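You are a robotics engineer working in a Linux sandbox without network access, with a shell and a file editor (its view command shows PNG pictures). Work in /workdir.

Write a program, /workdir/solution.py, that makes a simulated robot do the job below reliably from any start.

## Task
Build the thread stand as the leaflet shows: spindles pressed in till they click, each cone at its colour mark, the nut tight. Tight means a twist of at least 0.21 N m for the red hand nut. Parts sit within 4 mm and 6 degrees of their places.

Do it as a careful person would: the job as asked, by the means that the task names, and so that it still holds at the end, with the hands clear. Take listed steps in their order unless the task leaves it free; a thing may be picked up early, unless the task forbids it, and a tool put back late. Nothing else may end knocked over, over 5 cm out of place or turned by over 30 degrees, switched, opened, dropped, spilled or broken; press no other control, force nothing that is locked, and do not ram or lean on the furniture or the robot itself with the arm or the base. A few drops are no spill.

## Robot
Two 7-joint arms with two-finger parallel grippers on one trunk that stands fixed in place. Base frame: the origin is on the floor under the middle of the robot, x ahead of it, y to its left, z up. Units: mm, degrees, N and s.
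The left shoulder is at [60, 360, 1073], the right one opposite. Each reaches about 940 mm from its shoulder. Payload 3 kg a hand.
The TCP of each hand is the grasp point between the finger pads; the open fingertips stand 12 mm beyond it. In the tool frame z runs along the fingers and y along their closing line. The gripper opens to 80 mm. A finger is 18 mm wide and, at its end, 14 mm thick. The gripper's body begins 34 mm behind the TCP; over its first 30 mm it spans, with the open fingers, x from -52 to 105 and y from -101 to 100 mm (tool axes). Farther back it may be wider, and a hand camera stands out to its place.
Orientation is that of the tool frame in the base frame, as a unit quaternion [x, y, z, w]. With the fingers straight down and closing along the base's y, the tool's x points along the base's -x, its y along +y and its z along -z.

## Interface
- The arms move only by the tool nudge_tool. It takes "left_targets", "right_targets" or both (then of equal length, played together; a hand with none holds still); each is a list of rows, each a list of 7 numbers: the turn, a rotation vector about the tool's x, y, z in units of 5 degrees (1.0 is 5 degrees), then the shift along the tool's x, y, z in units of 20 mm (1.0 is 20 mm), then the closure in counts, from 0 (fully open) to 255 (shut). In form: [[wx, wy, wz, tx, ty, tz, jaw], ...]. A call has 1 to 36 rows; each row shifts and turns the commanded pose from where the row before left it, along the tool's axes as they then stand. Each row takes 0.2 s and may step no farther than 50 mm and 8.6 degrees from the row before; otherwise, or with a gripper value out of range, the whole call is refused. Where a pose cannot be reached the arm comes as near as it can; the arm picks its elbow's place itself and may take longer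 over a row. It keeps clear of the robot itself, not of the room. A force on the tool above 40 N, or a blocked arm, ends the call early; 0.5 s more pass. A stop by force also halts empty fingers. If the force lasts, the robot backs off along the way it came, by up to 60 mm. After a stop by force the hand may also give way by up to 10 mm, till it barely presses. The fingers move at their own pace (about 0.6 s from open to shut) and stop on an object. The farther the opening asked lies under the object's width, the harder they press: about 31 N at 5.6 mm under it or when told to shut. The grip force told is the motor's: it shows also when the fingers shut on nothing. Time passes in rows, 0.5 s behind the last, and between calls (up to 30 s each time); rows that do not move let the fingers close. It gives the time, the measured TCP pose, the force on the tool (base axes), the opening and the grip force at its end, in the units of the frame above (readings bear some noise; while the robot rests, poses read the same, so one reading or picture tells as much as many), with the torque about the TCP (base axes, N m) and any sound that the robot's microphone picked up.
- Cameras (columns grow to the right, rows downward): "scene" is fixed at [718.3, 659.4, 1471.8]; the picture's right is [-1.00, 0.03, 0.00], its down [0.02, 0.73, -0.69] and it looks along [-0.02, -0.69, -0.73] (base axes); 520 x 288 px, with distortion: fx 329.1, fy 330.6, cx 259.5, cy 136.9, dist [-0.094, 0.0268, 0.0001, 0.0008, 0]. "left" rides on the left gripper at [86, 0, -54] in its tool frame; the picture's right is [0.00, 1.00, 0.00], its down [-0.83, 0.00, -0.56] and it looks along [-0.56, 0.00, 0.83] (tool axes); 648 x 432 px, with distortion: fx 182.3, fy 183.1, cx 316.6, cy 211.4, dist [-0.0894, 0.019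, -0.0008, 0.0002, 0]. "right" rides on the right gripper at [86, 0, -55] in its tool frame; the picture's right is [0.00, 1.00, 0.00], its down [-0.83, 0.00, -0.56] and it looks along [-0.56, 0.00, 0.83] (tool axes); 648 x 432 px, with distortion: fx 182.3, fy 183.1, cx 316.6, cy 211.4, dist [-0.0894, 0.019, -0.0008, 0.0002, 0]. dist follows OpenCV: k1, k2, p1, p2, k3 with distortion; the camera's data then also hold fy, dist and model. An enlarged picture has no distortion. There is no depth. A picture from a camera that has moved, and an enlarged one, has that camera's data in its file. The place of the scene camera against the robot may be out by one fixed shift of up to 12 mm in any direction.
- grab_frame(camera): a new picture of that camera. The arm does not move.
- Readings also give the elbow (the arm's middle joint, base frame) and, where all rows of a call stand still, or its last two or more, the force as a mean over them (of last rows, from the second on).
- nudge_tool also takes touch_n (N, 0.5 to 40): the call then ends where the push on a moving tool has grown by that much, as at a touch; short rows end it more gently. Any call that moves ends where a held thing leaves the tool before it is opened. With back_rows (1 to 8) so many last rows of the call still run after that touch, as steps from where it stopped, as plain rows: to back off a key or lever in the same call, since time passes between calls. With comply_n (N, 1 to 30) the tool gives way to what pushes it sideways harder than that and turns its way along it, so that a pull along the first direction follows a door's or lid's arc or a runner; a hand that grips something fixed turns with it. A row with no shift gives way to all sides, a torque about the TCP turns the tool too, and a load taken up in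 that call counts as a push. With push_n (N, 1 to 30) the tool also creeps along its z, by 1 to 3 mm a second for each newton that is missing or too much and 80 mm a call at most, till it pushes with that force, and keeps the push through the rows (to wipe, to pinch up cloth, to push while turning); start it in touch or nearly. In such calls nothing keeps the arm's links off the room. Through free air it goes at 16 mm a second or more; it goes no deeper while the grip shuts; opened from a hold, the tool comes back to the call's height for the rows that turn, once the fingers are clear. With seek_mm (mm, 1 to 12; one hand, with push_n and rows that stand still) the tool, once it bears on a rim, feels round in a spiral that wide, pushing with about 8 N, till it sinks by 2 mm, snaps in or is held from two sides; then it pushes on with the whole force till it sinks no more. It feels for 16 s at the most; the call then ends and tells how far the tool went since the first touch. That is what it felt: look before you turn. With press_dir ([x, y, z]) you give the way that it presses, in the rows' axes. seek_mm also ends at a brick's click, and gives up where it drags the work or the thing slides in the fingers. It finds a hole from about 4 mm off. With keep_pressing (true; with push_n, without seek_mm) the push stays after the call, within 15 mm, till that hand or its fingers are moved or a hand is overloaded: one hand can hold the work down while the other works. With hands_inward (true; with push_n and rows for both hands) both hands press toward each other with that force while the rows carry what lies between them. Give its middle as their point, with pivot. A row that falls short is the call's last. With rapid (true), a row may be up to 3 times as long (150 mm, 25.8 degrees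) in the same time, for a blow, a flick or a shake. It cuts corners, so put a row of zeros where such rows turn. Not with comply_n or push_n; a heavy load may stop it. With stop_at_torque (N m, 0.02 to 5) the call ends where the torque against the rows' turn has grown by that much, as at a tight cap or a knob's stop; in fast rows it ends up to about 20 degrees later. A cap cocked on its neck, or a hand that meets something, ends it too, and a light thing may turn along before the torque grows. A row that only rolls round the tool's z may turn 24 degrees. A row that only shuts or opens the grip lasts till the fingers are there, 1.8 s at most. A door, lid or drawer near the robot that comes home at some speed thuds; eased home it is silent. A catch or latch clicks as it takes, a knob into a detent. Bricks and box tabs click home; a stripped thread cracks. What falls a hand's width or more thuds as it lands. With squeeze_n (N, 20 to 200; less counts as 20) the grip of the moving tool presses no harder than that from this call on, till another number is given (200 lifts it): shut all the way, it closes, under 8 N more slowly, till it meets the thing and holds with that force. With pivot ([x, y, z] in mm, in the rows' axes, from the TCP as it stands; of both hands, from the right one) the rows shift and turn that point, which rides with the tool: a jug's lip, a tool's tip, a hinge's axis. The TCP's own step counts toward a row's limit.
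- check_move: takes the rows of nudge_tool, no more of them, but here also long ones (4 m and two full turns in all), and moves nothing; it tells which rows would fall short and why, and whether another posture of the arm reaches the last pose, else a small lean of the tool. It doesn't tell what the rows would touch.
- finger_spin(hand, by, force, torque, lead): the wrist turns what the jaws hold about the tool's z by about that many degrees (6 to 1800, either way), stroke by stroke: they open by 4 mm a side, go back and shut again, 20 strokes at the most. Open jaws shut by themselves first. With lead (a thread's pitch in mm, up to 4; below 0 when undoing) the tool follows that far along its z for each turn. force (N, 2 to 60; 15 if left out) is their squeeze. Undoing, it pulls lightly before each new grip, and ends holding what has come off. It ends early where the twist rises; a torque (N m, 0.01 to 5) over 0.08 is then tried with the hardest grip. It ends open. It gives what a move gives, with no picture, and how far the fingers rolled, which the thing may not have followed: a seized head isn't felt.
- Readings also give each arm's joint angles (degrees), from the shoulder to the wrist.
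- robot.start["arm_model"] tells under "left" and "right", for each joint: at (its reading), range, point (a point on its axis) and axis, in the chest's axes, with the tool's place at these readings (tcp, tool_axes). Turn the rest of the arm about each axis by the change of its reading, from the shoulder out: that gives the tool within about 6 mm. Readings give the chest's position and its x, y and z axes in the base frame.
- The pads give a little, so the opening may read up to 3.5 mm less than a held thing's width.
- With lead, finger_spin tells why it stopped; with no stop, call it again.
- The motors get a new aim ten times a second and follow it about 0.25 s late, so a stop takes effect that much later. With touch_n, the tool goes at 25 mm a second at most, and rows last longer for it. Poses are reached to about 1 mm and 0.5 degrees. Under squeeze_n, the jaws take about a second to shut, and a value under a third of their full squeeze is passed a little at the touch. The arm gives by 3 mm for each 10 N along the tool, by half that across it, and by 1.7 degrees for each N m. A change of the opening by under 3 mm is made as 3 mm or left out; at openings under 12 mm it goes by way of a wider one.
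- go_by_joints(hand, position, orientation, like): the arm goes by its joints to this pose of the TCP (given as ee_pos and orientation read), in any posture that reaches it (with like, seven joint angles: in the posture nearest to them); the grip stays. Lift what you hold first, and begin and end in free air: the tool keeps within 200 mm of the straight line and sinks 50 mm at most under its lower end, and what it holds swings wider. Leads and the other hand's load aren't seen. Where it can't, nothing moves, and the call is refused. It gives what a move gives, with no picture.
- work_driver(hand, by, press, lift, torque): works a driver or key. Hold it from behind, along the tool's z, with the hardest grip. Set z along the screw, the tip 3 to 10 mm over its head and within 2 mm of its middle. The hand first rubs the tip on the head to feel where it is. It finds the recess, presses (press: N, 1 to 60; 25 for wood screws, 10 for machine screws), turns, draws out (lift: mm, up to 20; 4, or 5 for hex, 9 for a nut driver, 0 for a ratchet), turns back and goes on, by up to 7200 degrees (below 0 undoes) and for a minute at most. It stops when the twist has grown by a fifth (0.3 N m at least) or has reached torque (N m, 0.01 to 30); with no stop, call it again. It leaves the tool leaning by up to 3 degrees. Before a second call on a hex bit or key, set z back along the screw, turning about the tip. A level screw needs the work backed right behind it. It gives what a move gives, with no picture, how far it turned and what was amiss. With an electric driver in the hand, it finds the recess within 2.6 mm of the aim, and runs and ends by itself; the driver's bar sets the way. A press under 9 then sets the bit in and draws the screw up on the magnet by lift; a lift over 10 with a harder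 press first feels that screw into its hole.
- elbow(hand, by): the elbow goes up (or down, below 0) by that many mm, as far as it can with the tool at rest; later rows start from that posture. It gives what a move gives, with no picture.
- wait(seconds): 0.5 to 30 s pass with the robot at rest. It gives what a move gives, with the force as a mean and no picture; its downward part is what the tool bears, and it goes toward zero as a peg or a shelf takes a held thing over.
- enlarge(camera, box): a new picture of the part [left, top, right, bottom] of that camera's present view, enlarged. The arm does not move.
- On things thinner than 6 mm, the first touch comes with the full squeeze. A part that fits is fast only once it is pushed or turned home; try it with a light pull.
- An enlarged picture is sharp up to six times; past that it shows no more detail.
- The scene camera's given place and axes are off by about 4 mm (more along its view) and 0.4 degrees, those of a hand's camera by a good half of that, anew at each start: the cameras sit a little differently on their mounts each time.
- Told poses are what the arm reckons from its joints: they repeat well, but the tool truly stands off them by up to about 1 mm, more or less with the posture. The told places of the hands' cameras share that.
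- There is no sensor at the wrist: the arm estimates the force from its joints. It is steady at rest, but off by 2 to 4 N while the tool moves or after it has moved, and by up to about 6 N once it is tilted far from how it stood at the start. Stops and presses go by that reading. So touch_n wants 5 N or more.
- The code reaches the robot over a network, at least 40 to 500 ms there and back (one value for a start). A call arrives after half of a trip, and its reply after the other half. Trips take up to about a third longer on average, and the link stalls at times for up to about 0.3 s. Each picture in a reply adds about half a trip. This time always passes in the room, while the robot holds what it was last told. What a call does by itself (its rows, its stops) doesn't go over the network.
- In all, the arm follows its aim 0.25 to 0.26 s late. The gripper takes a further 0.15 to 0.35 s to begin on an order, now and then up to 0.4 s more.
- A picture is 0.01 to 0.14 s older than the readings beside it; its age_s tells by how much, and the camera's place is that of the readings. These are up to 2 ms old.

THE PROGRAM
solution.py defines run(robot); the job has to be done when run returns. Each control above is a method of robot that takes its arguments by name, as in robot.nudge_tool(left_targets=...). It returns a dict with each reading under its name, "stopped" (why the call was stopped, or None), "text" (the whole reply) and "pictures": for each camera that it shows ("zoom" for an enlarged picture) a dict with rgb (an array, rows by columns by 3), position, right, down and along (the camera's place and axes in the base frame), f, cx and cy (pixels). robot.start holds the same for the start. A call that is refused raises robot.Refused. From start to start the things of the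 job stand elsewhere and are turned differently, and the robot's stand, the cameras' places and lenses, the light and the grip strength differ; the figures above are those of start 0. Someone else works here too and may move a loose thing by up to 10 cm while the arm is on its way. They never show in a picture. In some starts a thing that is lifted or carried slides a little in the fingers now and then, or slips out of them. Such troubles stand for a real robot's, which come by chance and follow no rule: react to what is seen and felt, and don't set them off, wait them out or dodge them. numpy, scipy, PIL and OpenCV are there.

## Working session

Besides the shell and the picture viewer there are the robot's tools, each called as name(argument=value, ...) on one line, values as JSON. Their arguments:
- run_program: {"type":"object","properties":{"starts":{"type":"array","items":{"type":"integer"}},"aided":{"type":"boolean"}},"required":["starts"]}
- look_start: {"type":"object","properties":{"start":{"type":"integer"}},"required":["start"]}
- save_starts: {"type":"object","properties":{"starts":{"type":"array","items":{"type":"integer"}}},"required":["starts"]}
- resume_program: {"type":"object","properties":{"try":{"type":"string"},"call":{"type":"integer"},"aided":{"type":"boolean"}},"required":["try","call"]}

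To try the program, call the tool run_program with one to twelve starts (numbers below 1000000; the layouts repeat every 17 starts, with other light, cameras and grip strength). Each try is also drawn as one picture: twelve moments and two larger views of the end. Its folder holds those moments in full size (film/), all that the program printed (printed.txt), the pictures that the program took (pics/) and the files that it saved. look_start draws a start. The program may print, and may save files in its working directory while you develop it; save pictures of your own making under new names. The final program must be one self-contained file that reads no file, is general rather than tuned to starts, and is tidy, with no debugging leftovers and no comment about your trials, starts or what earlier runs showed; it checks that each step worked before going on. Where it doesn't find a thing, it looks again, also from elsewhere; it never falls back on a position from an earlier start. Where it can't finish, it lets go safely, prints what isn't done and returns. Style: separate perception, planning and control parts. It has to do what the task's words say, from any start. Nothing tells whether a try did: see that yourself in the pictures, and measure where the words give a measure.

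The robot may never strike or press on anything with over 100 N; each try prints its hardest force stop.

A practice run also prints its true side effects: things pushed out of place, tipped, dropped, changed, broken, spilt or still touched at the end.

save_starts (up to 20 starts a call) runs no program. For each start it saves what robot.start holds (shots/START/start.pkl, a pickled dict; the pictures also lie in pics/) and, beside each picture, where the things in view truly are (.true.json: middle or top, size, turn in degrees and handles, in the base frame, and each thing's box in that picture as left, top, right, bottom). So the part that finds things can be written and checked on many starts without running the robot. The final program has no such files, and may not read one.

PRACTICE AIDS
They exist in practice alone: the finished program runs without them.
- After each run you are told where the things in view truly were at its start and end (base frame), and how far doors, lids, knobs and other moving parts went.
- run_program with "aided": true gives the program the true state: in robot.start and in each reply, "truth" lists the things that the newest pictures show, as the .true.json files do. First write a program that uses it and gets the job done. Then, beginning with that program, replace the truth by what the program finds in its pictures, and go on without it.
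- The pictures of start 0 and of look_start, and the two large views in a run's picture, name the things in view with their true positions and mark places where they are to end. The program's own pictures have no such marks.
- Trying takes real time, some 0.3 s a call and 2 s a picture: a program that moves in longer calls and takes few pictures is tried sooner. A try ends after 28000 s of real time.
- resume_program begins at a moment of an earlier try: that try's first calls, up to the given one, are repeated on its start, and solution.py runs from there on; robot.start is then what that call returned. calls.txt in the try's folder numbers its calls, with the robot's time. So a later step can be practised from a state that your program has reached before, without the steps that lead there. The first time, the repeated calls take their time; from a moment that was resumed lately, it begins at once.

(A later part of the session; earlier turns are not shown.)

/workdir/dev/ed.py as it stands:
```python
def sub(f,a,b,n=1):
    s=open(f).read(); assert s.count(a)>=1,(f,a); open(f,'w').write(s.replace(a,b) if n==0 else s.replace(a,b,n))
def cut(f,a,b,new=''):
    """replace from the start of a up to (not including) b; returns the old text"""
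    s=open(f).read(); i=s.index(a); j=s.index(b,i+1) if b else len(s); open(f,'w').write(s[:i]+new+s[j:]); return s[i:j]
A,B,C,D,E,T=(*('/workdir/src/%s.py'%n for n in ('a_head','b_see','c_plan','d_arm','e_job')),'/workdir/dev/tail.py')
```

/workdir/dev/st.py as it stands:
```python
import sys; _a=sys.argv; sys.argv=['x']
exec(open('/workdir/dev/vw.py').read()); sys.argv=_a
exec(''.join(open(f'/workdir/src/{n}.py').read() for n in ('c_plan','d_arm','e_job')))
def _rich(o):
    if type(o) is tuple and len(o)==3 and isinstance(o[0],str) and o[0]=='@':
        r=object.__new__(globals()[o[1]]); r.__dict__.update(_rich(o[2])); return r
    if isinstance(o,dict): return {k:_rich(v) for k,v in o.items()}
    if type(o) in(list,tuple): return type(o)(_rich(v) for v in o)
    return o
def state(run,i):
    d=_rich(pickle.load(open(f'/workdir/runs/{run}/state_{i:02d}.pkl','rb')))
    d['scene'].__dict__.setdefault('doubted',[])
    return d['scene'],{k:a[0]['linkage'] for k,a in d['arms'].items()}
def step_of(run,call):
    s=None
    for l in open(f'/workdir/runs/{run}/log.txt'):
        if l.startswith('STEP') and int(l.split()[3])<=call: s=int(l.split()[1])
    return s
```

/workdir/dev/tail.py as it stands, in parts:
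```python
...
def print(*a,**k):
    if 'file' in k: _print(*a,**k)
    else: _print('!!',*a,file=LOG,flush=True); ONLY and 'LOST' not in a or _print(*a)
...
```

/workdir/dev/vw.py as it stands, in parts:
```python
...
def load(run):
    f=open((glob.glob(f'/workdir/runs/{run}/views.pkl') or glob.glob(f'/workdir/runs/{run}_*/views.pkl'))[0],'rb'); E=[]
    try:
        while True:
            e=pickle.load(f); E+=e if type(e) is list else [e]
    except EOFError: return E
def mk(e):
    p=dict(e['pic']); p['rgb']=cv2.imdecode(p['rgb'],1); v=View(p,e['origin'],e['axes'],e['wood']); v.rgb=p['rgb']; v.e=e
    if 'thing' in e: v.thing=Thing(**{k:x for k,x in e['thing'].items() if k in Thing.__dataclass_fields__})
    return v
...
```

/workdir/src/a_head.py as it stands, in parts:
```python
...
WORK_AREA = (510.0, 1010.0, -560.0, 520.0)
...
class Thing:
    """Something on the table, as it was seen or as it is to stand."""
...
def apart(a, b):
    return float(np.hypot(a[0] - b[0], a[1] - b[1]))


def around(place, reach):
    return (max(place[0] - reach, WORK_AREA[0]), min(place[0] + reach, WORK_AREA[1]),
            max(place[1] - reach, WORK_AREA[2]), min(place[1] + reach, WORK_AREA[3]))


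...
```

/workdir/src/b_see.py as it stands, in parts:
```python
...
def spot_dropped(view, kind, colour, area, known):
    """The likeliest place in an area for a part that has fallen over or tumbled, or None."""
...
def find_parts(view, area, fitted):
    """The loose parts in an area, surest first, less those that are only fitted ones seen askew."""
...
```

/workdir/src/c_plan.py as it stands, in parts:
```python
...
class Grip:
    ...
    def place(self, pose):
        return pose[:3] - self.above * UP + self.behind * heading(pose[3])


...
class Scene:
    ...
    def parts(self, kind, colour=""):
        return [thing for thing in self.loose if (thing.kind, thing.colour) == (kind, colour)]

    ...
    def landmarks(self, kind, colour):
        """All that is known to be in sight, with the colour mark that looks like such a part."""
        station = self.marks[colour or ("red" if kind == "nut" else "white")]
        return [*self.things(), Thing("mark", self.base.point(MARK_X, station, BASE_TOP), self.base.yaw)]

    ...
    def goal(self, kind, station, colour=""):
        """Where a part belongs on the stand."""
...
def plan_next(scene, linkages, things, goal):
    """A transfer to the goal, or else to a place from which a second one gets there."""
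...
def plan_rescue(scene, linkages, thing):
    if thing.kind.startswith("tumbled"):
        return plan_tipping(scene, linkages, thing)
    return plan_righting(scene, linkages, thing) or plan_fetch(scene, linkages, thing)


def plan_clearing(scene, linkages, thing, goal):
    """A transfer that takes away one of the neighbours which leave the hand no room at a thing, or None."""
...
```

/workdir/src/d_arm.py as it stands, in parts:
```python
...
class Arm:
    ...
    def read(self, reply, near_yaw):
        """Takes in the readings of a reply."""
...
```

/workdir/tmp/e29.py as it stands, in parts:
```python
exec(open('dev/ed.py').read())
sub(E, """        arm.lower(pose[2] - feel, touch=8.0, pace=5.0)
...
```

View /workdir/tmp/m.png

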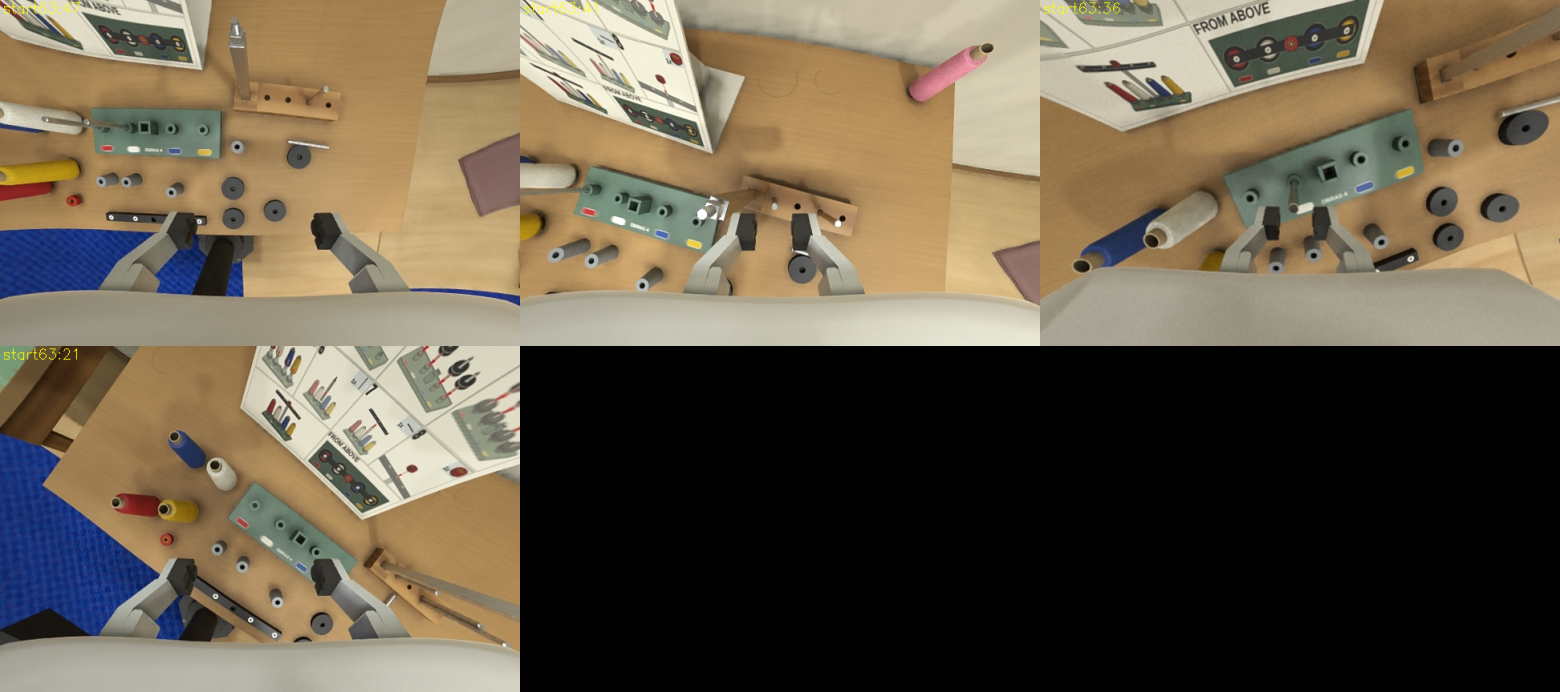

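```bash
cd /workdir && cat src/c_plan.py
```

```text
# ================================================================== planning
@dataclass(frozen=True)
class Handling:
    """How a kind of part is taken. A hold is the TCP's distance behind its axis and above its foot."""
    width: float
    opening: float
    holds: tuple
    leans: tuple = (20, 25, 30, 35, 40)
    faces: tuple = ()


HANDLING = {
    "spindle": Handling(10, 24, ((0, 76), (0, 88)), (25, 30, 35, 40, 50)),
    "plate": Handling(56, 69, ((1, 16.5), (4, 16.5))),
    "holder": Handling(29.5, 44, ((0, 26), (4, 26))),
    "cone": Handling(40, 56, ((0, 88), (0, 98))),
    "mast": Handling(16, 32, ((0, 168),), (40, 45), (0, 90, 180, 270)),
    "bar": Handling(22, 38, ((0, 17), (20, 17), (40, 17)), (20, 30, 35, 40), (90, 270)),
    "nut": Handling(30, 44, ((1, 17),), (30, 35, 40)),
}

# A fallen part is taken this far from its foot, by a hand that leans back and then tips it up.
RIGHTING_HOLDS = {"spindle": 72.0, "holder": 20.0, "cone": 80.0, "mast": 135.0}
RIGHTING_LEAN = -24.0


def sag(kind):
    """How far a part may slide down in the fingers and still be held."""
    return 30.0 if HEIGHT[kind] > 50 else 4.0


def headroom(balls, obstacles, margins):
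    """How far each set of balls (x, y, z, radius) must rise to clear the obstacles by each margin."""
    need, lowest = np.zeros((len(margins), len(balls))), balls[..., 2] - balls[..., 3]
    rows, columns = np.nonzero(lowest < obstacles[:, 6].max() + max(margins))
    balls, lowest = balls[rows, columns], lowest[rows, columns]
    for prism in obstacles:
        low = np.flatnonzero(lowest < prism[6] + max(margins))
        distance = np.maximum(side_distance(balls[low], prism), 0)
        for lifts, margin in zip(need, margins):
            slack = (balls[low, 3] + margin) ** 2 - distance ** 2
            over = low[slack > 0]
            np.maximum.at(lifts, rows[over], prism[6] + np.sqrt(slack[slack > 0]) - balls[over, 2])
    return need


def hand_balls(opening):
    """The hand as points and balls (x, y, z, radius) in the tool frame."""
    balls = [(90, 0, -66, 20), (66, 0, -75, 8), (54, 0, -80, 8), (42, 0, -85, 8),
             (0, 0, -135, 46), (0, 0, -170, 50), (0, 0, -207, 55)]
    for z, x, part, side in itertools.product(range(12, -31, -7), (-9, 0, 9), (0, 0.5, 1), (1, -1)):
        balls.append((x, side * (opening / 2 + part * np.interp(z, (-23, -6), (26, 14.5))), z, 0))
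    for z, y in itertools.product((-36, -46, -58, -72, -88, -106), np.linspace(-101, 101, 31)):
        half = np.interp(z, (-106, -36), (31, 18.5))
        balls += [(x, y, z, 0) for x in np.linspace(-half, half, 6 if z == -36 else 2)]
    balls += [(*corner, 0) for corner in itertools.product(
        (-28, -40, -52), (-16, -8, 0, 8, 16), (-46, -58, -70, -82))]
    return np.array(balls, float)


class Linkage:
    """The kinematics of one arm, for telling beforehand what it can reach."""

    def __init__(self, start, side, pose):
        model, chest = start["arm_model"][side], np.array(start["chest axes"], float)
        self.joints = np.array(model["point"]) @ chest + start["chest position"]
        self.axes = np.array(model["axis"]) @ chest
        self.rest, self.rest_pose = np.array(model["at"], float), pose
        self.low, self.high = np.array(model["range"], float).T

    def azimuth(self, poses):
        return bearing(poses[..., :3] - self.joints[0])

    def forward(self, angles):
        """Joint places, joint axes, TCP and tool axes for rows of joint angles."""
        turn, shift = np.tile(np.eye(3), (len(angles), 1, 1)), np.zeros((len(angles), 3))
        joints, axes = [], []
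        for joint, axis, change in zip(self.joints, self.axes, np.radians(angles - self.rest).T):
            joints.append(turn @ joint + shift)
            axes.append(turn @ axis)
            turn = turn @ Rotation.from_rotvec(np.outer(change, axis)).as_matrix()
            shift = joints[-1] - turn @ joint
        return (np.stack(joints, 1), np.stack(axes, 1), turn @ self.rest_pose[:3] + shift,
                turn @ attitude(self.rest_pose).as_matrix())

    def solve(self, poses):
        """For each pose, with the elbow up: the strain of the posture (inf out of reach), its angles."""
        swing = self.azimuth(poses) - self.azimuth(self.rest_pose)
        angles = np.tile([0.0, 35.0, 0.0, 85.0, 0.0, 35.0, 0.0], (len(poses), 1))
        angles[:, 0] = self.rest[0] + self.axes[0, 2] * swing
        angles[:, 6] = self.rest[6] + self.axes[6, 2] * (poses[:, 3] - self.rest_pose[3] - swing)
        wanted, elbow_up = attitude(poses).as_matrix(), 0.02 * np.eye(7)[[2] * len(poses), None]
        low, high = self.low + (5, 5, 5, 32, 5, 5, 5), self.high - 5
        for _ in range(30):
            stiffness = np.where((angles < low) | (angles > high), 0.3, 1e-3)
            angles = np.clip(angles, low, high)
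            joints, axes, tcp, tool = self.forward(angles)
            twist = Rotation.from_matrix(wanted @ tool.swapaxes(1, 2)).as_rotvec()
            miss = np.c_[(poses[:, :3] - tcp) / 300, twist, -0.02 * np.radians(angles[:, 2])]
            slopes = np.concatenate([np.cross(axes, tcp[:, None] - joints) / 300, axes], 2)
            slopes = np.concatenate([slopes, elbow_up.swapaxes(1, 2)], 2)
            step = np.linalg.solve(slopes @ slopes.swapaxes(1, 2) + stiffness[:, None] * np.eye(7),
                                   slopes @ miss[..., None])[..., 0]
            angles = angles + np.clip(np.degrees(step), -20, 20)
        room = np.minimum(angles - low, high - angles)
        strain = 0.3 * np.maximum((12, 12, 12, 22, 12, 12, 12) - room, 0).sum(1)
        strain += 0.05 * np.abs(angles[:, 2]) + 0.15 * np.maximum(5 - angles[:, 1], 0)
        return np.where(np.abs(miss[:, :6]).max(1) < 0.004, strain, np.inf), angles

    def body(self, poses, angles, opening):
        """The hand, wrist and forearm at each pose, as balls in the base frame."""
        hand, joints = hand_balls(opening), self.forward(angles)[0]
        places = hand[:, :3] @ attitude(poses).as_matrix().swapaxes(1, 2) + poses[:, None, :3]
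        forearm = np.stack([joints[:, 5] + t * (joints[:, 3] - joints[:, 5])
                            for t in (0, 0.25, 0.5)], 1)
        radii = np.tile(np.r_[hand[:, 3], 70, 70, 60], (len(poses), 1))
        return np.dstack([np.concatenate([places, forearm], 1), radii])


@dataclass(frozen=True)
class Grip:
    """One way of holding a part: the hand, its lean, and where the TCP is on the part."""
    side: str
    lean: float
    behind: float
    above: float

    def pose(self, place, yaw):
        return np.r_[place + self.above * UP - self.behind * heading(yaw), yaw, self.lean]

    def place(self, pose):
        return pose[:3] - self.above * UP + self.behind * heading(pose[3])


def hand_yaws(linkage, thing, faces):
    """The yaws at which a hand may hold a thing by these faces, or by any side if it has none."""
    if faces:
        return [thing.yaw + face + turn for face in faces
                for turn in (-720, -360, 0, 360) if abs(thing.yaw + face + turn) < 330]
    azimuth = linkage.azimuth(thing.place)
    return [thing.yaw + 5.0 * (round((azimuth - thing.yaw) / 5) + step) for step in range(-16, 17)]


def rate_poses(linkage, poses, opening, obstacles, rise):
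    """The cost of being at each pose and rising from there, and how much higher the hand has room."""
    cost, angles = linkage.solve(poses)
    usable, lift = np.isfinite(cost), np.full(len(poses), np.inf)
    if usable.any():
        poses = poses[usable]
        tight, roomy, wide = headroom(linkage.body(poses, angles[usable], opening), obstacles, (3.5, 7, 14))
        cost[usable] = (np.maximum(cost[usable], linkage.solve(shifted(poses, rise * UP))[0])
                        + 0.12 * tight + 2.0 * (roomy > tight + 4) + 1.0 * (wide > tight + 11)
                        + 0.015 * np.abs(poses[:, 3] - linkage.azimuth(poses))
                        + 0.04 * np.maximum(np.abs(poses[:, 1] - linkage.joints[0, 1]) - 540, 0))
        lift[usable] = tight
    return cost, lift


def rate_grips(linkage, side, thing, obstacles, rise, drop=0.0, handling=None, next_yaw=None):
    """The best way for each grip to be at a thing and rise from there: grip -> (cost, pose).

    Where the hand finds no room, it may stay up to drop mm higher. A wide turn to next_yaw costs extra.
    """
    handling, best = handling or HANDLING[thing.kind], {}
    options = [(Grip(side, lean, *hold), yaw) for lean in handling.leans
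               for hold in handling.holds for yaw in hand_yaws(linkage, thing, handling.faces)]
    poses = np.array([grip.pose(thing.place, yaw) for grip, yaw in options])
    costs, lifts = rate_poses(linkage, poses, handling.opening, obstacles, rise)
    if next_yaw is not None:
        costs += 6.0 * (np.abs(poses[:, 3] - next_yaw) > WIDE_TURN)
    for (grip, _), pose, cost, lift in zip(options, poses, costs, lifts):
        cost += 0.1 * abs(grip.behind) + 0.5 * handling.holds.index((grip.behind, grip.above))
        if lift <= drop and cost < best.get(grip, (np.inf,))[0]:
            best[grip] = (cost, shifted(pose, lift * UP))
    return best


@dataclass
class Goal:
    """Where a part is to stand, and how it gets there.

    Its foot meets the stand at the height mouth, the guide is what to sight before that,
    and the part may be let go up to drop mm above its seat.
    """
    thing: Thing
    mouth: float
    guide: Thing = None
    drop: float = 0.0


@dataclass
class Transfer:
    """The plan for moving a thing: the hand's poses for taking it and for letting it go."""
    thing: Thing
    goal: Goal
    grip: Grip
    pick: np.ndarray
    release: np.ndarray
    opening: float = 0.0


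class Scene:
    """What is known to lie about, and what has been fitted to the base."""

    def __init__(self):
        self.base = self.rack = self.leaflet = None
        self.loose, self.fallen, self.fitted, self.doubted, self.holes, self.marks = [], [], [], [], [], {}

    def parts(self, kind, colour=""):
        return [thing for thing in self.loose if (thing.kind, thing.colour) == (kind, colour)]

    def lacks(self, kind, colour):
        known = sum((thing.part, thing.colour) == (kind, colour) for thing in self.things())
        return known < (1 if colour else COUNT[kind])

    def still_to_fit(self):
        fitted = [thing.kind for thing in self.fitted]
        counts = {kind: count - fitted.count(kind) for kind, count in COUNT.items()}
        return [f"{count} {kind}{'s' * (count > 1)}" for kind, count in counts.items() if count]

    def things(self):
        return [*filter(None, (self.base, self.rack, self.leaflet)), *self.fitted, *self.loose, *self.fallen]

    def landmarks(self, kind, colour):
        """All that is known to be in sight, with the colour mark that looks like such a part."""
        station = self.marks[colour or ("red" if kind == "nut" else "white")]
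        return [*self.things(), Thing("mark", self.base.point(MARK_X, station, BASE_TOP), self.base.yaw)]

    def dropped(self, kind, colour):
        return [thing for thing in self.fallen if (thing.part, thing.colour) == (kind, colour)]

    def without(self, things):
        others = copy.copy(self)
        others.loose, others.fallen = ([thing for thing in group if thing not in things]
                                       for group in (self.loose, self.fallen))
        return others

    def obstacles(self, without=None):
        return prisms([thing for thing in self.things() if thing is not without])

    def ground(self, without=None):
        """The obstacles and the table, for a hand that may go down till it touches them."""
        table = (700, 0, 0, 900, 900, 0, TABLE)
        return np.vstack([self.obstacles(without), table]) - (0, 0, 0, 0, 0, 0, 3)

    def hole_of(self, thing):
        """The hole of the rack that a rod stands or leans in, if any."""
        return next((hole for hole in self.holes if hole.kind == thing.kind
                     and apart(hole.place, thing.place) < 0.16 * HEIGHT[thing.kind]), None)

    def footing(self, thing):
        """The height at which a dropped thing rests, if it is upright."""
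        return TABLE + RACK_FLOOR if self.hole_of(thing) else floor(thing.place, self.obstacles(thing))

    def bed(self, thing):
        """Gives a fallen part the height and slope at which it rests on what lies under it."""
        if thing.kind.startswith("tumbled"):
            return thing
        spans, slopes = np.linspace(-0.45, 0.45, 31) * HEIGHT[thing.part], np.linspace(-0.6, 0.6, 25)
        points = thing.place + np.outer(spans, heading(thing.yaw))
        middles = (floor(points, self.obstacles(thing)) - np.outer(slopes, spans)).max(1)
        best = (middles + np.abs(slopes)).argmin()
        thing.place[2], thing.slope = middles[best], slopes[best]
        return thing

    def doubt(self, thing):
        """Forgets a part that was not to be had as it seemed to stand; it may have tumbled."""
        self.loose = [other for other in self.loose if other is not thing]
        self.doubted.append(thing)

    def believes(self, thing):
        """Whether what a wide view takes for an upright part can be trusted to be one."""
        if thing.kind == "spindle":
            return not self.rack or self.hole_of(thing)
        props = prisms([other for other in self.things() if other.kind in ("base", "rack", "bar")])
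        if thing.kind == "plate" and any(side_distance(thing.place, prism) < 29 for prism in props):
            return False
        return thing.kind not in TILTS or all(apart(other.place, thing.place) > 12
                                              for other in self.doubted + self.fallen
                                              if other.part == thing.kind)

    def notice(self, found, view, area):
        """Takes in what a view shows. A part found in a new place replaces one that it misses."""
        confirmed = []
        for thing in filter(self.believes, found):
            known = [other for other in self.parts(thing.kind, thing.colour)
                     if apart(other.place, thing.place) < 10]
            if known:
                known[0].place = thing.place
                known[0].yaw = thing.yaw if thing.kind == "bar" else known[0].yaw
            else:
                self.loose.append(thing)
            confirmed += known or [thing]
        for thing in confirmed:
            kin = [other for other in self.loose + self.fitted if other.name == thing.name]
            missed = [other for other in self.parts(thing.kind, thing.colour)
                      if other not in confirmed and within(other.place, area)
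                      and view.shows(other.point(z=HEIGHT[other.kind]))]
            if missed and len(kin) > (1 if thing.colour else COUNT[thing.kind]):
                self.loose.remove(missed[0])

    def set_rack(self, rack, parts):
        self.rack, self.holes = rack, copy.deepcopy(parts)
        self.loose = [thing for thing in self.loose if thing.kind != "spindle"] + parts
< truncated lines 305-346 >
... -np.inf
        while len(found) < 12 and np.isfinite(merit.max()):
            found.append(spots[merit.argmax()])
            merit[np.linalg.norm(spots - found[-1], axis=1) < 40] = -np.inf
        return found


def plan_transfer(scene, linkages, things, goal):
    """The easiest way to take one of the things to the goal with one hand, or None."""
    best, least = None, np.inf
    for side, linkage in linkages.items():
        releases = rate_grips(linkage, side, goal.thing, scene.obstacles(),
                              goal.mouth - goal.thing.place[2] + 15 + sag(goal.thing.kind), goal.drop)
        for thing in things if releases else ():
            _, easiest = min(releases.values(), key=lambda way: way[0])
            picks = rate_grips(linkage, side, thing, scene.obstacles(thing), 70, next_yaw=easiest[3])
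            for grip in [grip for grip in picks if grip in releases]:
                if picks[grip][0] + releases[grip][0] < least:
                    least = picks[grip][0] + releases[grip][0]
                    best = Transfer(thing, goal, grip, picks[grip][1], releases[grip][1])
    return best


def plan_next(scene, linkages, things, goal):
    """A transfer to the goal, or else to a place from which a second one gets there."""
    transfer = things and plan_transfer(scene, linkages, things, goal)
    for rest in () if transfer or not things else scene.resting_places(goal.thing.kind):
        if plan_transfer(scene, linkages, [rest.thing], goal):
            transfer = plan_transfer(scene, linkages, things, rest)
            if transfer:
                break
    return transfer


def righting_pick(scene, linkage, thing):
    """The cost and pose for taking a fallen part so that the hand can tip it upright."""
    s = RIGHTING_HOLDS[thing.part]
    place = thing.point(s - HEIGHT[thing.part] / 2, 0.0, max(radius_at(thing.part, s), LOWEST_TCP))
    poses = np.array([(*place, yaw, RIGHTING_LEAN) for yaw in hand_yaws(linkage, thing, (0,))])
    costs, lifts = rate_poses(linkage, poses, HANDLING[thing.part].opening, scene.ground(thing), 100)
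    costs[(lifts > 2) | (abs(thing.slope) > 0.01)] = np.inf
    return costs.min(), poses[costs.argmin()]


def plan_righting(scene, linkages, thing):
    """A transfer that stands a fallen part up at a resting place, or None."""
    kind, best, least = thing.part, None, 14.0
    usual, obstacles = HANDLING[kind], scene.ground(thing)
    steep = Handling(usual.width, usual.opening, ((0, RIGHTING_HOLDS[kind]),),
                     (RIGHTING_LEAN + 90 + TAPERS[kind][1],), usual.faces)
    goals = scene.resting_places(kind, SPARE_AREA)
    for side, linkage in linkages.items():
        pick_cost, pick = righting_pick(scene, linkage, thing)
        for goal in goals if pick_cost < least else ():
            releases = rate_grips(linkage, side, goal.thing, obstacles, 60, 22 * (kind == "holder"), steep)
            for grip, (cost, release) in releases.items():
                cost += pick_cost + 0.01 * abs(release[3] - pick[3])
                if cost < least:
                    best, least = Transfer(thing, goal, grip, pick, release, usual.opening), cost
    return best


def can_swing(scene, thing, pivot, angle):
    """Whether a fallen part has room to turn about a point."""
    outline = thing.place + turned(underside(thing.kind), thing.yaw) - pivot
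    points = np.vstack([pivot + turned(outline, angle * part) for part in (0.35, 0.7, 1.0)])
    upper_end = thing.point(HEIGHT[thing.part] / 2 * np.sign(thing.slope))
    return floor(points, scene.obstacles(thing)).max() < upper_end[2] + 4


def fetching_picks(scene, linkage, side, thing):
    """Ways to take a fallen part as it lies, easiest first: (cost, grip, pose, opening, face).

    The hand may stand askew, as the part turns into line when the fingers close.
    A holder is short enough to be taken by its ends, too.
    """
    kind, obstacles, found = thing.part, scene.ground(), []
    skews = (0, 20, -20, 38, -38, 52, -52) + (90,) * (kind == "holder")
    alongs = (0,) if kind == "holder" else (0, 0.22, -0.22, 0.4, -0.4)
    for skew, along, spare in itertools.product(skews, alongs, (32, 18, 10)):
        slant, radius = np.radians(abs(skew)), radius_at(kind, HEIGHT[kind] * (0.5 + along))
        opening = spare + (HEIGHT[kind] if skew == 90 else 2 * radius / np.cos(slant) + 18 * np.tan(slant))
        height = max(radius + 5, LOWEST_TCP)
        place = thing.point(along * HEIGHT[kind], 0.0, height)
        if opening > 80 or (skew % 90 and not can_swing(scene, thing, place, skew)):
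            continue
        poses = np.array([(*place, yaw, lean) for lean in (0, 15, 30, 45)
                          for yaw in hand_yaws(linkage, thing, (skew, 180 + skew))])
        for pose, cost, lift in zip(poses, *rate_poses(linkage, poses, opening, obstacles, 100)):
            face = 180 * (abs(wrap(pose[3] - thing.yaw - skew)) > 90) + 90 * (skew == 90)
            grip = Grip(side, pose[4], along * HEIGHT[kind] * (1 if face else -1), height)
            if lift <= 2 and cost < 14:
                cost += 0.07 * abs(skew) + 4 * abs(along) - 0.1 * spare
                found.append((cost, grip, pose, opening, face))
    return sorted(found, key=lambda way: way[0])


def plan_fetch(scene, linkages, thing):
    """A transfer that lays a fallen part down where it can be stood up, or None."""
    ways = sorted((way for side, linkage in linkages.items()
                   for way in fetching_picks(scene, linkage, side, thing)[:6]), key=lambda way: way[0])
    others = scene.without([thing])
    spots = others.free_spots((560, 760, -400, 401), TAPERS[thing.part][0] + 12) if ways else ()
    yaws = sorted(range(-135, 181, 45), key=lambda yaw: abs(wrap(yaw - thing.yaw)))
    for yaw, spot in itertools.product(yaws, spots):
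        laid = Thing(thing.kind, spot, yaw, thing.colour)
        outline = spot + turned(underside(thing.kind), yaw)
        if (min(side_distance(outline, prism).min() for prism in others.obstacles()) < 12
                or outline[:, 0].min() < WORK_AREA[0] + 15
                or min(righting_pick(others, linkage, laid)[0] for linkage in linkages.values()) > 6
                or not plan_righting(others, linkages, laid)):
            continue
        for _, grip, pick, opening, face in ways:
            same = Handling(0, HANDLING[thing.part].opening + 10, ((grip.behind, grip.above),),
                            (grip.lean,), (face,))
            releases = rate_grips(linkages[grip.side], grip.side, laid, others.obstacles(), 100, 0, same)
            release = releases.get(grip)
            if release and release[0] < 8 and abs(release[1][3] - pick[3]) < 200:
                return Transfer(thing, Goal(laid, TABLE), grip, pick, release[1], opening)
    return None


def plan_tipping(scene, linkages, thing):
    """A transfer that lets a tumbled part come to rest on the free table, or None.

    One that stands on its rim or on its head is tipped over on the way.
    """
    usual, half, tip = HANDLING[thing.part], HEIGHT[thing.kind] / 2, 50 * (thing.tilt > 70)
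    faces = (0, 180, 15, 165, 195, 345) if 40 < thing.tilt < 140 else ()
    leans, ground = (-20, 0, 15) if tip else (0, 15, 30, 45), scene.ground(thing)
    taking = Handling(usual.width, usual.opening, ((0, half + 3),), leans, faces)
    picks = [way for side, linkage in linkages.items()
             for way in rate_grips(linkage, side, thing, ground, 100, 11.0, taking).items()]
    for grip, (cost, pick) in sorted(picks, key=lambda way: way[1][0]):
        putting = Handling(usual.width, usual.opening + 10, ((0, half + 3),), (grip.lean + tip,))
        for spot in scene.without([thing]).free_spots(SPARE_AREA, half + 15) if cost < 14 else ():
            laid = Thing(thing.kind, spot + (HEIGHT[thing.part] / 2 - half) * UP)
            releases = rate_grips(linkages[grip.side], grip.side, laid, ground, 100, 22.0, putting)
            for cost, release in releases.values():
                if cost < 9 and abs(release[3] - pick[3]) < 200:
                    return Transfer(thing, Goal(laid, TABLE), grip, pick, release, usual.opening)
    return None


def plan_set_down(scene, linkage, hold):
    """A place on the free table for a held part, and the pose for leaving it there; or None."""
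    for spot in scene.free_spots(SPARE_AREA, 40.0):
        poses = np.array([hold.pose(spot, linkage.azimuth(spot) + turn) for turn in (0, -30, 30)])
        costs, lifts = rate_poses(linkage, poses, 80.0, scene.ground(), 100)
        if costs.min() < 6 and lifts[costs.argmin()] < 3:
            return spot, poses[costs.argmin()]
    return None


def plan_rescue(scene, linkages, thing):
    if thing.kind.startswith("tumbled"):
        return plan_tipping(scene, linkages, thing)
    return plan_righting(scene, linkages, thing) or plan_fetch(scene, linkages, thing)


def plan_clearing(scene, linkages, thing, goal):
    """A transfer that takes away one of the neighbours which leave the hand no room at a thing, or None."""
    def gap(other):
        return side_distance(other.place, prisms([thing])[0]) - 0.5 * HEIGHT[other.kind]

    def is_free(scene):
        if thing in scene.fallen:
            return plan_rescue(scene, linkages, thing)
        return plan_next(scene, linkages, [thing], goal)

    near = [other for other in scene.loose if other is not thing and gap(other) < 80]
    near = (sorted((other for other in near if other.kind in ("plate", "holder", "cone", "nut")), key=gap)[:4]
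            + [other for other in near if other.kind == "mast"])
    if not near or not is_free(scene.without(near)):
        return None
    groups = (group for count in range(1, len(near)) for group in itertools.combinations(near, count))
    for other in next((group for group in groups if is_free(scene.without(group))), near):
        for rest in scene.resting_places(other.kind, SPARE_AREA):
            far_enough = apart(rest.thing.place, thing.place) > 150
            transfer = far_enough and plan_transfer(scene, linkages, [other], rest)
            if transfer:
                return transfer
    return None


def has_room(scene, linkage, pose, thing):
    """Whether the open hand at a pose is clear of all but the thing that it is to take."""
    body = linkage.body(pose[None], linkage.solve(pose[None])[1], HANDLING[thing.kind].opening)
    return not headroom(body, scene.obstacles(thing), (0.5,)).any()


def overhead(place, height, yaw, lean):
    """The pose with the TCP at a height and the camera straight over a place."""
    pose = np.r_[place[:2], height, yaw, lean]
    return shifted(pose, -attitude(pose).apply(CAMERA_PLACE) * (1, 1, 0))


def plan_look(linkage, place, height):
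    """The easiest pose with the camera straight over a place, or as near to that as the arm gets."""
    azimuth = linkage.azimuth(place)
    poses = np.array([overhead(place - short * heading(azimuth), height, azimuth + turn, lean)
                      for short in range(0, 201, 40)
                      for lean in (35, 25, 45, 15, 5) for turn in (0, 25, -25)])
    strain = np.maximum(linkage.solve(poses)[0], linkage.solve(shifted(poses, (1060 - height) * UP))[0] - 3)
    return poses[np.argmin(strain + 0.1 * np.arange(len(poses)) + 5 * (np.arange(len(poses)) // 15))]


def waypoints(start, stops, pace, turn_pace):
    """Poses along straight lines through the stops, with a pause before each line."""
    path = []
    for a, b in zip([start, *stops], stops):
        count = int(max(np.linalg.norm(b[:3] - a[:3]) / pace, np.hypot(*(b - a)[3:]) / turn_pace)) + 1
        path += [a] + [a + (b - a) * (step + 1) / count for step in range(count)]


def nearest(path, pose):
    """The pose on a path that is nearest to the given one."""
    steps = np.diff(path, axis=0)
    parts = np.clip(((pose - path[:-1]) * steps).sum(1) / ((steps ** 2).sum(1) + 1e-9), 0, 1)
    feet = path[:-1] + parts[:, None] * steps
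    return feet[np.linalg.norm(feet - pose, axis=1).argmin()]


def stroke_range(linkage, poses):
    """The first and last index of the longest run of poses that the arm reaches with ease."""
    easy = np.r_[False, linkage.solve(poses)[0] < 6, False]
    starts, ends = np.flatnonzero(np.diff(easy)).reshape(-1, 2).T
    return max(zip(starts, ends - 1), key=lambda run: run[1] - run[0], default=(0, 0))


def safe_height(scene, linkage, poses, opening, cargo=None, doubt=100.0, without=None, extra=()):
    """How high the TCP must be for the hand and its cargo to be clear at all these poses.

    Things on the table count wider by the doubt, as they may have been moved since they were seen.
    """
    body = linkage.body(poses, linkage.solve(poses)[1], opening)
    if cargo is not None:
        places = cargo @ attitude(poses).as_matrix().swapaxes(1, 2) + poses[:, None, :3]
        body = np.concatenate([body, np.dstack([places, np.zeros(places.shape[:2])])], 1)
    movable = [thing for thing in scene.loose + scene.fallen
               if thing.place[2] < TABLE + 1 and thing is not without]
    obstacles = np.vstack([scene.obstacles(), prisms(extra), prisms(movable, swell=doubt)])
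    return float((poses[:, 2] + headroom(body, obstacles, (12.0,))[0]).max())


def crossings(linkage, start, end, laden):
    """Ways from over one pose to over another, with what each costs in mm of height.

    A wide turn is made about a wrist that has room for it. A part may go round what is tall.
    """
    if abs(end[3] - start[3]) > WIDE_TURN:
        wrist = np.array([630.0, 0.55 * linkage.joints[0, 1], 0.0])
        turns = np.linspace(start, end, int(abs(end[3] - start[3]) / 45) + 2)[:, 3:]
        return [(0.0, [start, *((*(wrist + WRIST_TO_TCP * np.sin(np.radians(lean)) * heading(yaw)), yaw, lean)
                                for yaw, lean in turns), end])]
    ways = [(0.0, [start, end])]
    for back in (40.0, 80.0, 120.0, 160.0) if laden else ():
        corners = [shifted(pose, -back * heading(pose[3])) for pose in (start, end)]
        ways += [(20 + 0.1 * back, [start, corners[0], end]), (25 + 0.1 * back, [start, *corners, end])]
    return ways


def plan_route(scene, linkage, start, end, opening, cargo, extra):
    """Stops on the lowest way up, across and down."""
    best, least = None, np.inf
    for cost, way in crossings(linkage, start, end, cargo is not None):
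        stops = np.array(way)
        stops[:, 2] = start[2]
        if cost + max(start[2], end[2]) > least:
            continue
        path = waypoints(stops[0], stops, 12.0, 5.0)
        stops[:, 2] = safe_height(scene, linkage, path, opening, cargo, extra=extra)
        stops[1:, 2] = max(stops[0, 2], end[2])
        if cost + stops[-1, 2] < least and (
                best is None or linkage.solve(waypoints(stops[0], stops, 40.0, 10.0))[0].max() < 10):
            best, least = stops, cost + stops[-1, 2]
    return [*best, end]
```

```bash
cd /workdir && cat > tmp/q1.py <<'EOF'
exec(open('/workdir/dev/st.py').read())
np.set_printoptions(precision=1,suppress=True,linewidth=200)
sc,L=state('035_start63',2)
for t in sc.loose+sc.holes+sc.fitted: 
    if t.kind in('spindle','mast'): print(t.kind,t.place,t in sc.holes,t in sc.fitted)
print(sc.rack.place,sc.rack.yaw)
g=sc.goal('spindle',-52.0)
print(plan_next(sc,L,sc.parts('spindle'),g))
E=load('035_start63')
for i in (3,4,9,11,12,14,16,17,18,19,21,22,24,27,29,31,33,36,41,46,47):
    v=mk(E[i])
    print(i,E[i]['side'],[(t.kind,t.place[:2]) for t in find_parts(v,WORK_AREA,sc.fitted) if t.kind=='spindle'])
EOF
python3 tmp/q1.py; sed -n 300,350p src/c_plan.py
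```

```text
mast [ 850.8 -211.9  745. ] False False
spindle [ 838.3 -345.8  745. ] False False
spindle [ 834.  -356.5  745. ] False False
mast [ 850.8 -211.9  745. ] True False
spindle [ 846.6 -256.6  745. ] True False
spindle [ 842.4 -301.4  745. ] True False
spindle [ 838.1 -345.9  745. ] True False
spindle [ 834.1 -390.7  745. ] True False
spindle [791.  131.5 756. ] False True
spindle [788.   58.6 756. ] False True
[ 842.4 -301.4  740. ] -5.342141151244022
None
3 right [('spindle', array([ 845.3, -256.8])), ('spindle', array([ 841.2, -301.6])), ('spindle', array([ 837.3, -346.2])), ('spindle', array([ 832.8, -390.7])), ('spindle', array([609.4,  52. ]))]
4 right [('spindle', array([ 834. , -390.7])), ('spindle', array([ 846.8, -256.7])), ('spindle', array([ 838.2, -345.8])), ('spindle', array([ 842.5, -301.3]))]
9 right [('spindle', array([ 842.8, -301.4])), ('spindle', array([ 846.8, -256.8]))]
11 right []
12 left [('spindle', array([ 847. , -253.6])), ('spindle', array([ 843. , -297.8]))]
14 right []
16 left []
17 left []
18 right [('spindle', array([ 846., -256.])), ('spindle', array([ 841.8, -301. ])), ('spindle', array([ 834. , -356.5]))]
19 right [('spindle', array([ 846.9, -256.8]))]
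21 right [('spindle', array([ 791.3, -184.5]))]
22 left [('spindle', array([ 846.7, -254. ])), ('spindle', array([ 796.9, -220.8])), ('spindle', array([ 731.4, -215.2]))]
24 right []
27 right [('spindle', array([ 845.8, -257. ])), ('spindle', array([ 838.2, -355.2]))]
29 right [('spindle', array([ 846. , -257.2])), ('spindle', array([ 838.4, -355.2]))]
31 right [('spindle', array([ 686.6, -395.4]))]
33 right [('spindle', array([ 687. , -394.2])), ('spindle', array([ 575.4, -387.4]))]
36 left []
41 right [('spindle', array([ 846.7, -256.3])), ('spindle', array([ 838.3, -345.8]))]
46 left []
47 right [('spindle', array([ 837. , -345.5]))]
                self.loose.remove(missed[0])

    def set_rack(self, rack, parts):
        self.rack, self.holes = rack, copy.deepcopy(parts)
        self.loose = [thing for thing in self.loose if thing.kind != "spindle"] + parts

    def move_base(self, base, marks):
        """Notes where the base is; what is fitted to it goes along."""
        if self.base and apart(base.place, self.base.place) < 3 and abs(base.yaw - self.base.yaw) < 1:
            return
        for thing in self.fitted:
            thing.place = base.point(*turned(thing.place - self.base.place, -self.base.yaw))
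            thing.yaw += base.yaw - self.base.yaw
        self.base, self.marks = base, self.marks or marks

    def goal(self, kind, station, colour=""):
        """Where a part belongs on the stand."""
        def on_base(kind, z, colour=""):
            return Thing(kind, self.base.point(ROW_X, station, z), self.base.yaw, colour)

        if kind == "spindle":
            return Goal(on_base(kind, SPINDLE_LOOSE), TABLE + BOSS_TOP, on_base("boss", 0))
        if kind == "mast":
            return Goal(on_base(kind, MAST_HOME), TABLE + SOCKET_TOP, on_base("socket", 0))
        if kind in ("bar", "nut"):
            seat = MAST_HOME + BAR_SEAT + (HEIGHT["bar"] if kind == "nut" else 0)
            return Goal(on_base(kind, seat), TABLE + MAST_HOME + HEIGHT["mast"],
                        on_base("mast", MAST_HOME), 8.0 if kind == "nut" else 0.0)
        seat = BOSS_TOP + (0 if kind == "plate" else HEIGHT["plate"])
        return Goal(on_base(kind, seat, colour), TABLE + SPINDLE_HOME + HEIGHT["spindle"],
                    on_base("spindle", SPINDLE_HOME), 20.0 if kind == "cone" else 55.0)

    def resting_places(self, kind, area=(570, 750, -200, 201)):
        """Goals where a part can be left for a new grip, roomiest first."""
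        if kind == "spindle":
            goals = [self.goal(kind, station) for station in sorted(STATIONS, key=abs)]
            return [goal for goal in goals if all(apart(goal.thing.place, thing.place) > 10
                                                  for thing in self.fitted + self.loose)]
        spots = self.free_spots(area, HANDLING[kind].width / 2 + 6)
        return [Goal(Thing(kind, spot), TABLE) for spot in spots]

    def free_spots(self, area, least_room):
        """Places on the bare table, roomiest first."""
        spots = level_grid(area, TABLE, 10.0).reshape(-1, 3)
        room = np.min([side_distance(spots, prism) for prism in self.obstacles()], 0)
        merit, found = np.minimum(room, 65 + least_room) - 0.04 * np.abs(spots[:, 1]), []
        merit[room < least_room] = -np.inf
        while len(found) < 12 and np.isfinite(merit.max()):
            found.append(spots[merit.argmax()])
            merit[np.linalg.norm(spots - found[-1], axis=1) < 40] = -np.inf
        return found
```

```bash
cd /workdir && cat > tmp/e30.py <<'EOF'
exec(open('dev/ed.py').read())
sub(C, """                     if apart(other.place, thing.place) < 10]
            if known:""", """                     if apart(other.place, thing.place) < 20]
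            if known:""")
EOF
python3 tmp/e30.py
cat > tmp/q1.py <<'EOF'
exec(open('/workdir/dev/st.py').read())
np.set_printoptions(precision=1,suppress=True,linewidth=200)
sc,L=state('035_start63',2)
E=load('035_start63')
for i in (11,12,14,16,17,18,21,22,24,27,46,47):
    v=mk(E[i])
    g=spot_dropped(v,'spindle','',around(v.origin,330),sc.landmarks('spindle',''))
    print(i,E[i]['side'],v.origin,g and (g.place,g.yaw))
t=Thing('fallen spindle',np.array([752,-355,740.]),-95.)
sc.loose=[x for x in sc.loose if apart(x.place,(834,-356.5))>1]
sc.fallen.append(t)
print(plan_rescue(sc,L,t)); r=plan_clearing(sc,L,t,sc.goal('spindle',-52.)); print(r and (r.thing,r.goal.thing))
EOF
python3 tmp/q1.py
```

```text
11 right [ 769.2  115.9 1098.1] (array([730. , -10.1, 740. ]), 78.0)
12 left [ 777.2    8.7 1128.8] (array([730. , 126.7, 740. ]), -90.0)
14 right [730.9 -10.4 992.6] (array([924. , -64.4, 740. ]), 81.0)
16 left [ 728.6  129.1 1002.9] (array([924. , -60.9, 740. ]), 81.0)
17 left [ 743.6  231.8 1100.9] (array([732. , -16.2, 740. ]), 78.0)
18 right [ 744.5 -229.8 1091.5] (array([732. ,  -1.8, 740. ]), 78.0)
21 right [ 768.8  115.7 1098.2] (array([730. ,  -8.3, 740. ]), 78.0)
22 left [ 777.7    8.9 1128.3] (array([ 758. , -297.1,  740. ]), -6.0)
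24 right [729.4  -8.5 994.3] (array([924. , -64.5, 740. ]), 81.0)
27 right [ 758.1 -296.8  993.8] (array([ 754., -296.,  740.]), -6.0)
46 left [ 742.9  232.1 1101. ] (array([730. , -19.9, 740. ]), 78.0)
47 right [ 743.9 -229.6 1090.4] (array([ 748. , -355.6,  740. ]), 84.0)
Transfer(thing=Thing(kind='fallen spindle', place=array([ 752., -355.,  740.]), yaw=-95.0, colour='', slope=0.0, tilt=0.0), goal=Goal(thing=Thing(kind='spindle', place=array([ 779.3, -117.7,  763. ]), yaw=np.float64(-2.75), colour='', slope=0.0, tilt=0.0), mouth=772.0, guide=Thing(kind='boss', place=array([ 779.3, -117.7,  740. ]), yaw=np.float64(-2.75), colour='', slope=0.0, tilt=0.0), drop=0.0), grip=Grip(side='right', lean=66.0, behind=0, above=72.0), pick=array([ 750.1, -376.9,  756. ,  -95. ,  -24. ]), release=array([ 779.3, -117.7,  835. ,  -32.8,   66. ]), opening=24)
(Thing(kind='plate', place=array([ 719.8, -336.4,  740. ]), yaw=0.0, colour='', slope=0.0, tilt=0.0), Thing(kind='plate', place=array([ 570., -400.,  740.]), yaw=0.0, colour='', slope=0.0, tilt=0.0))
```

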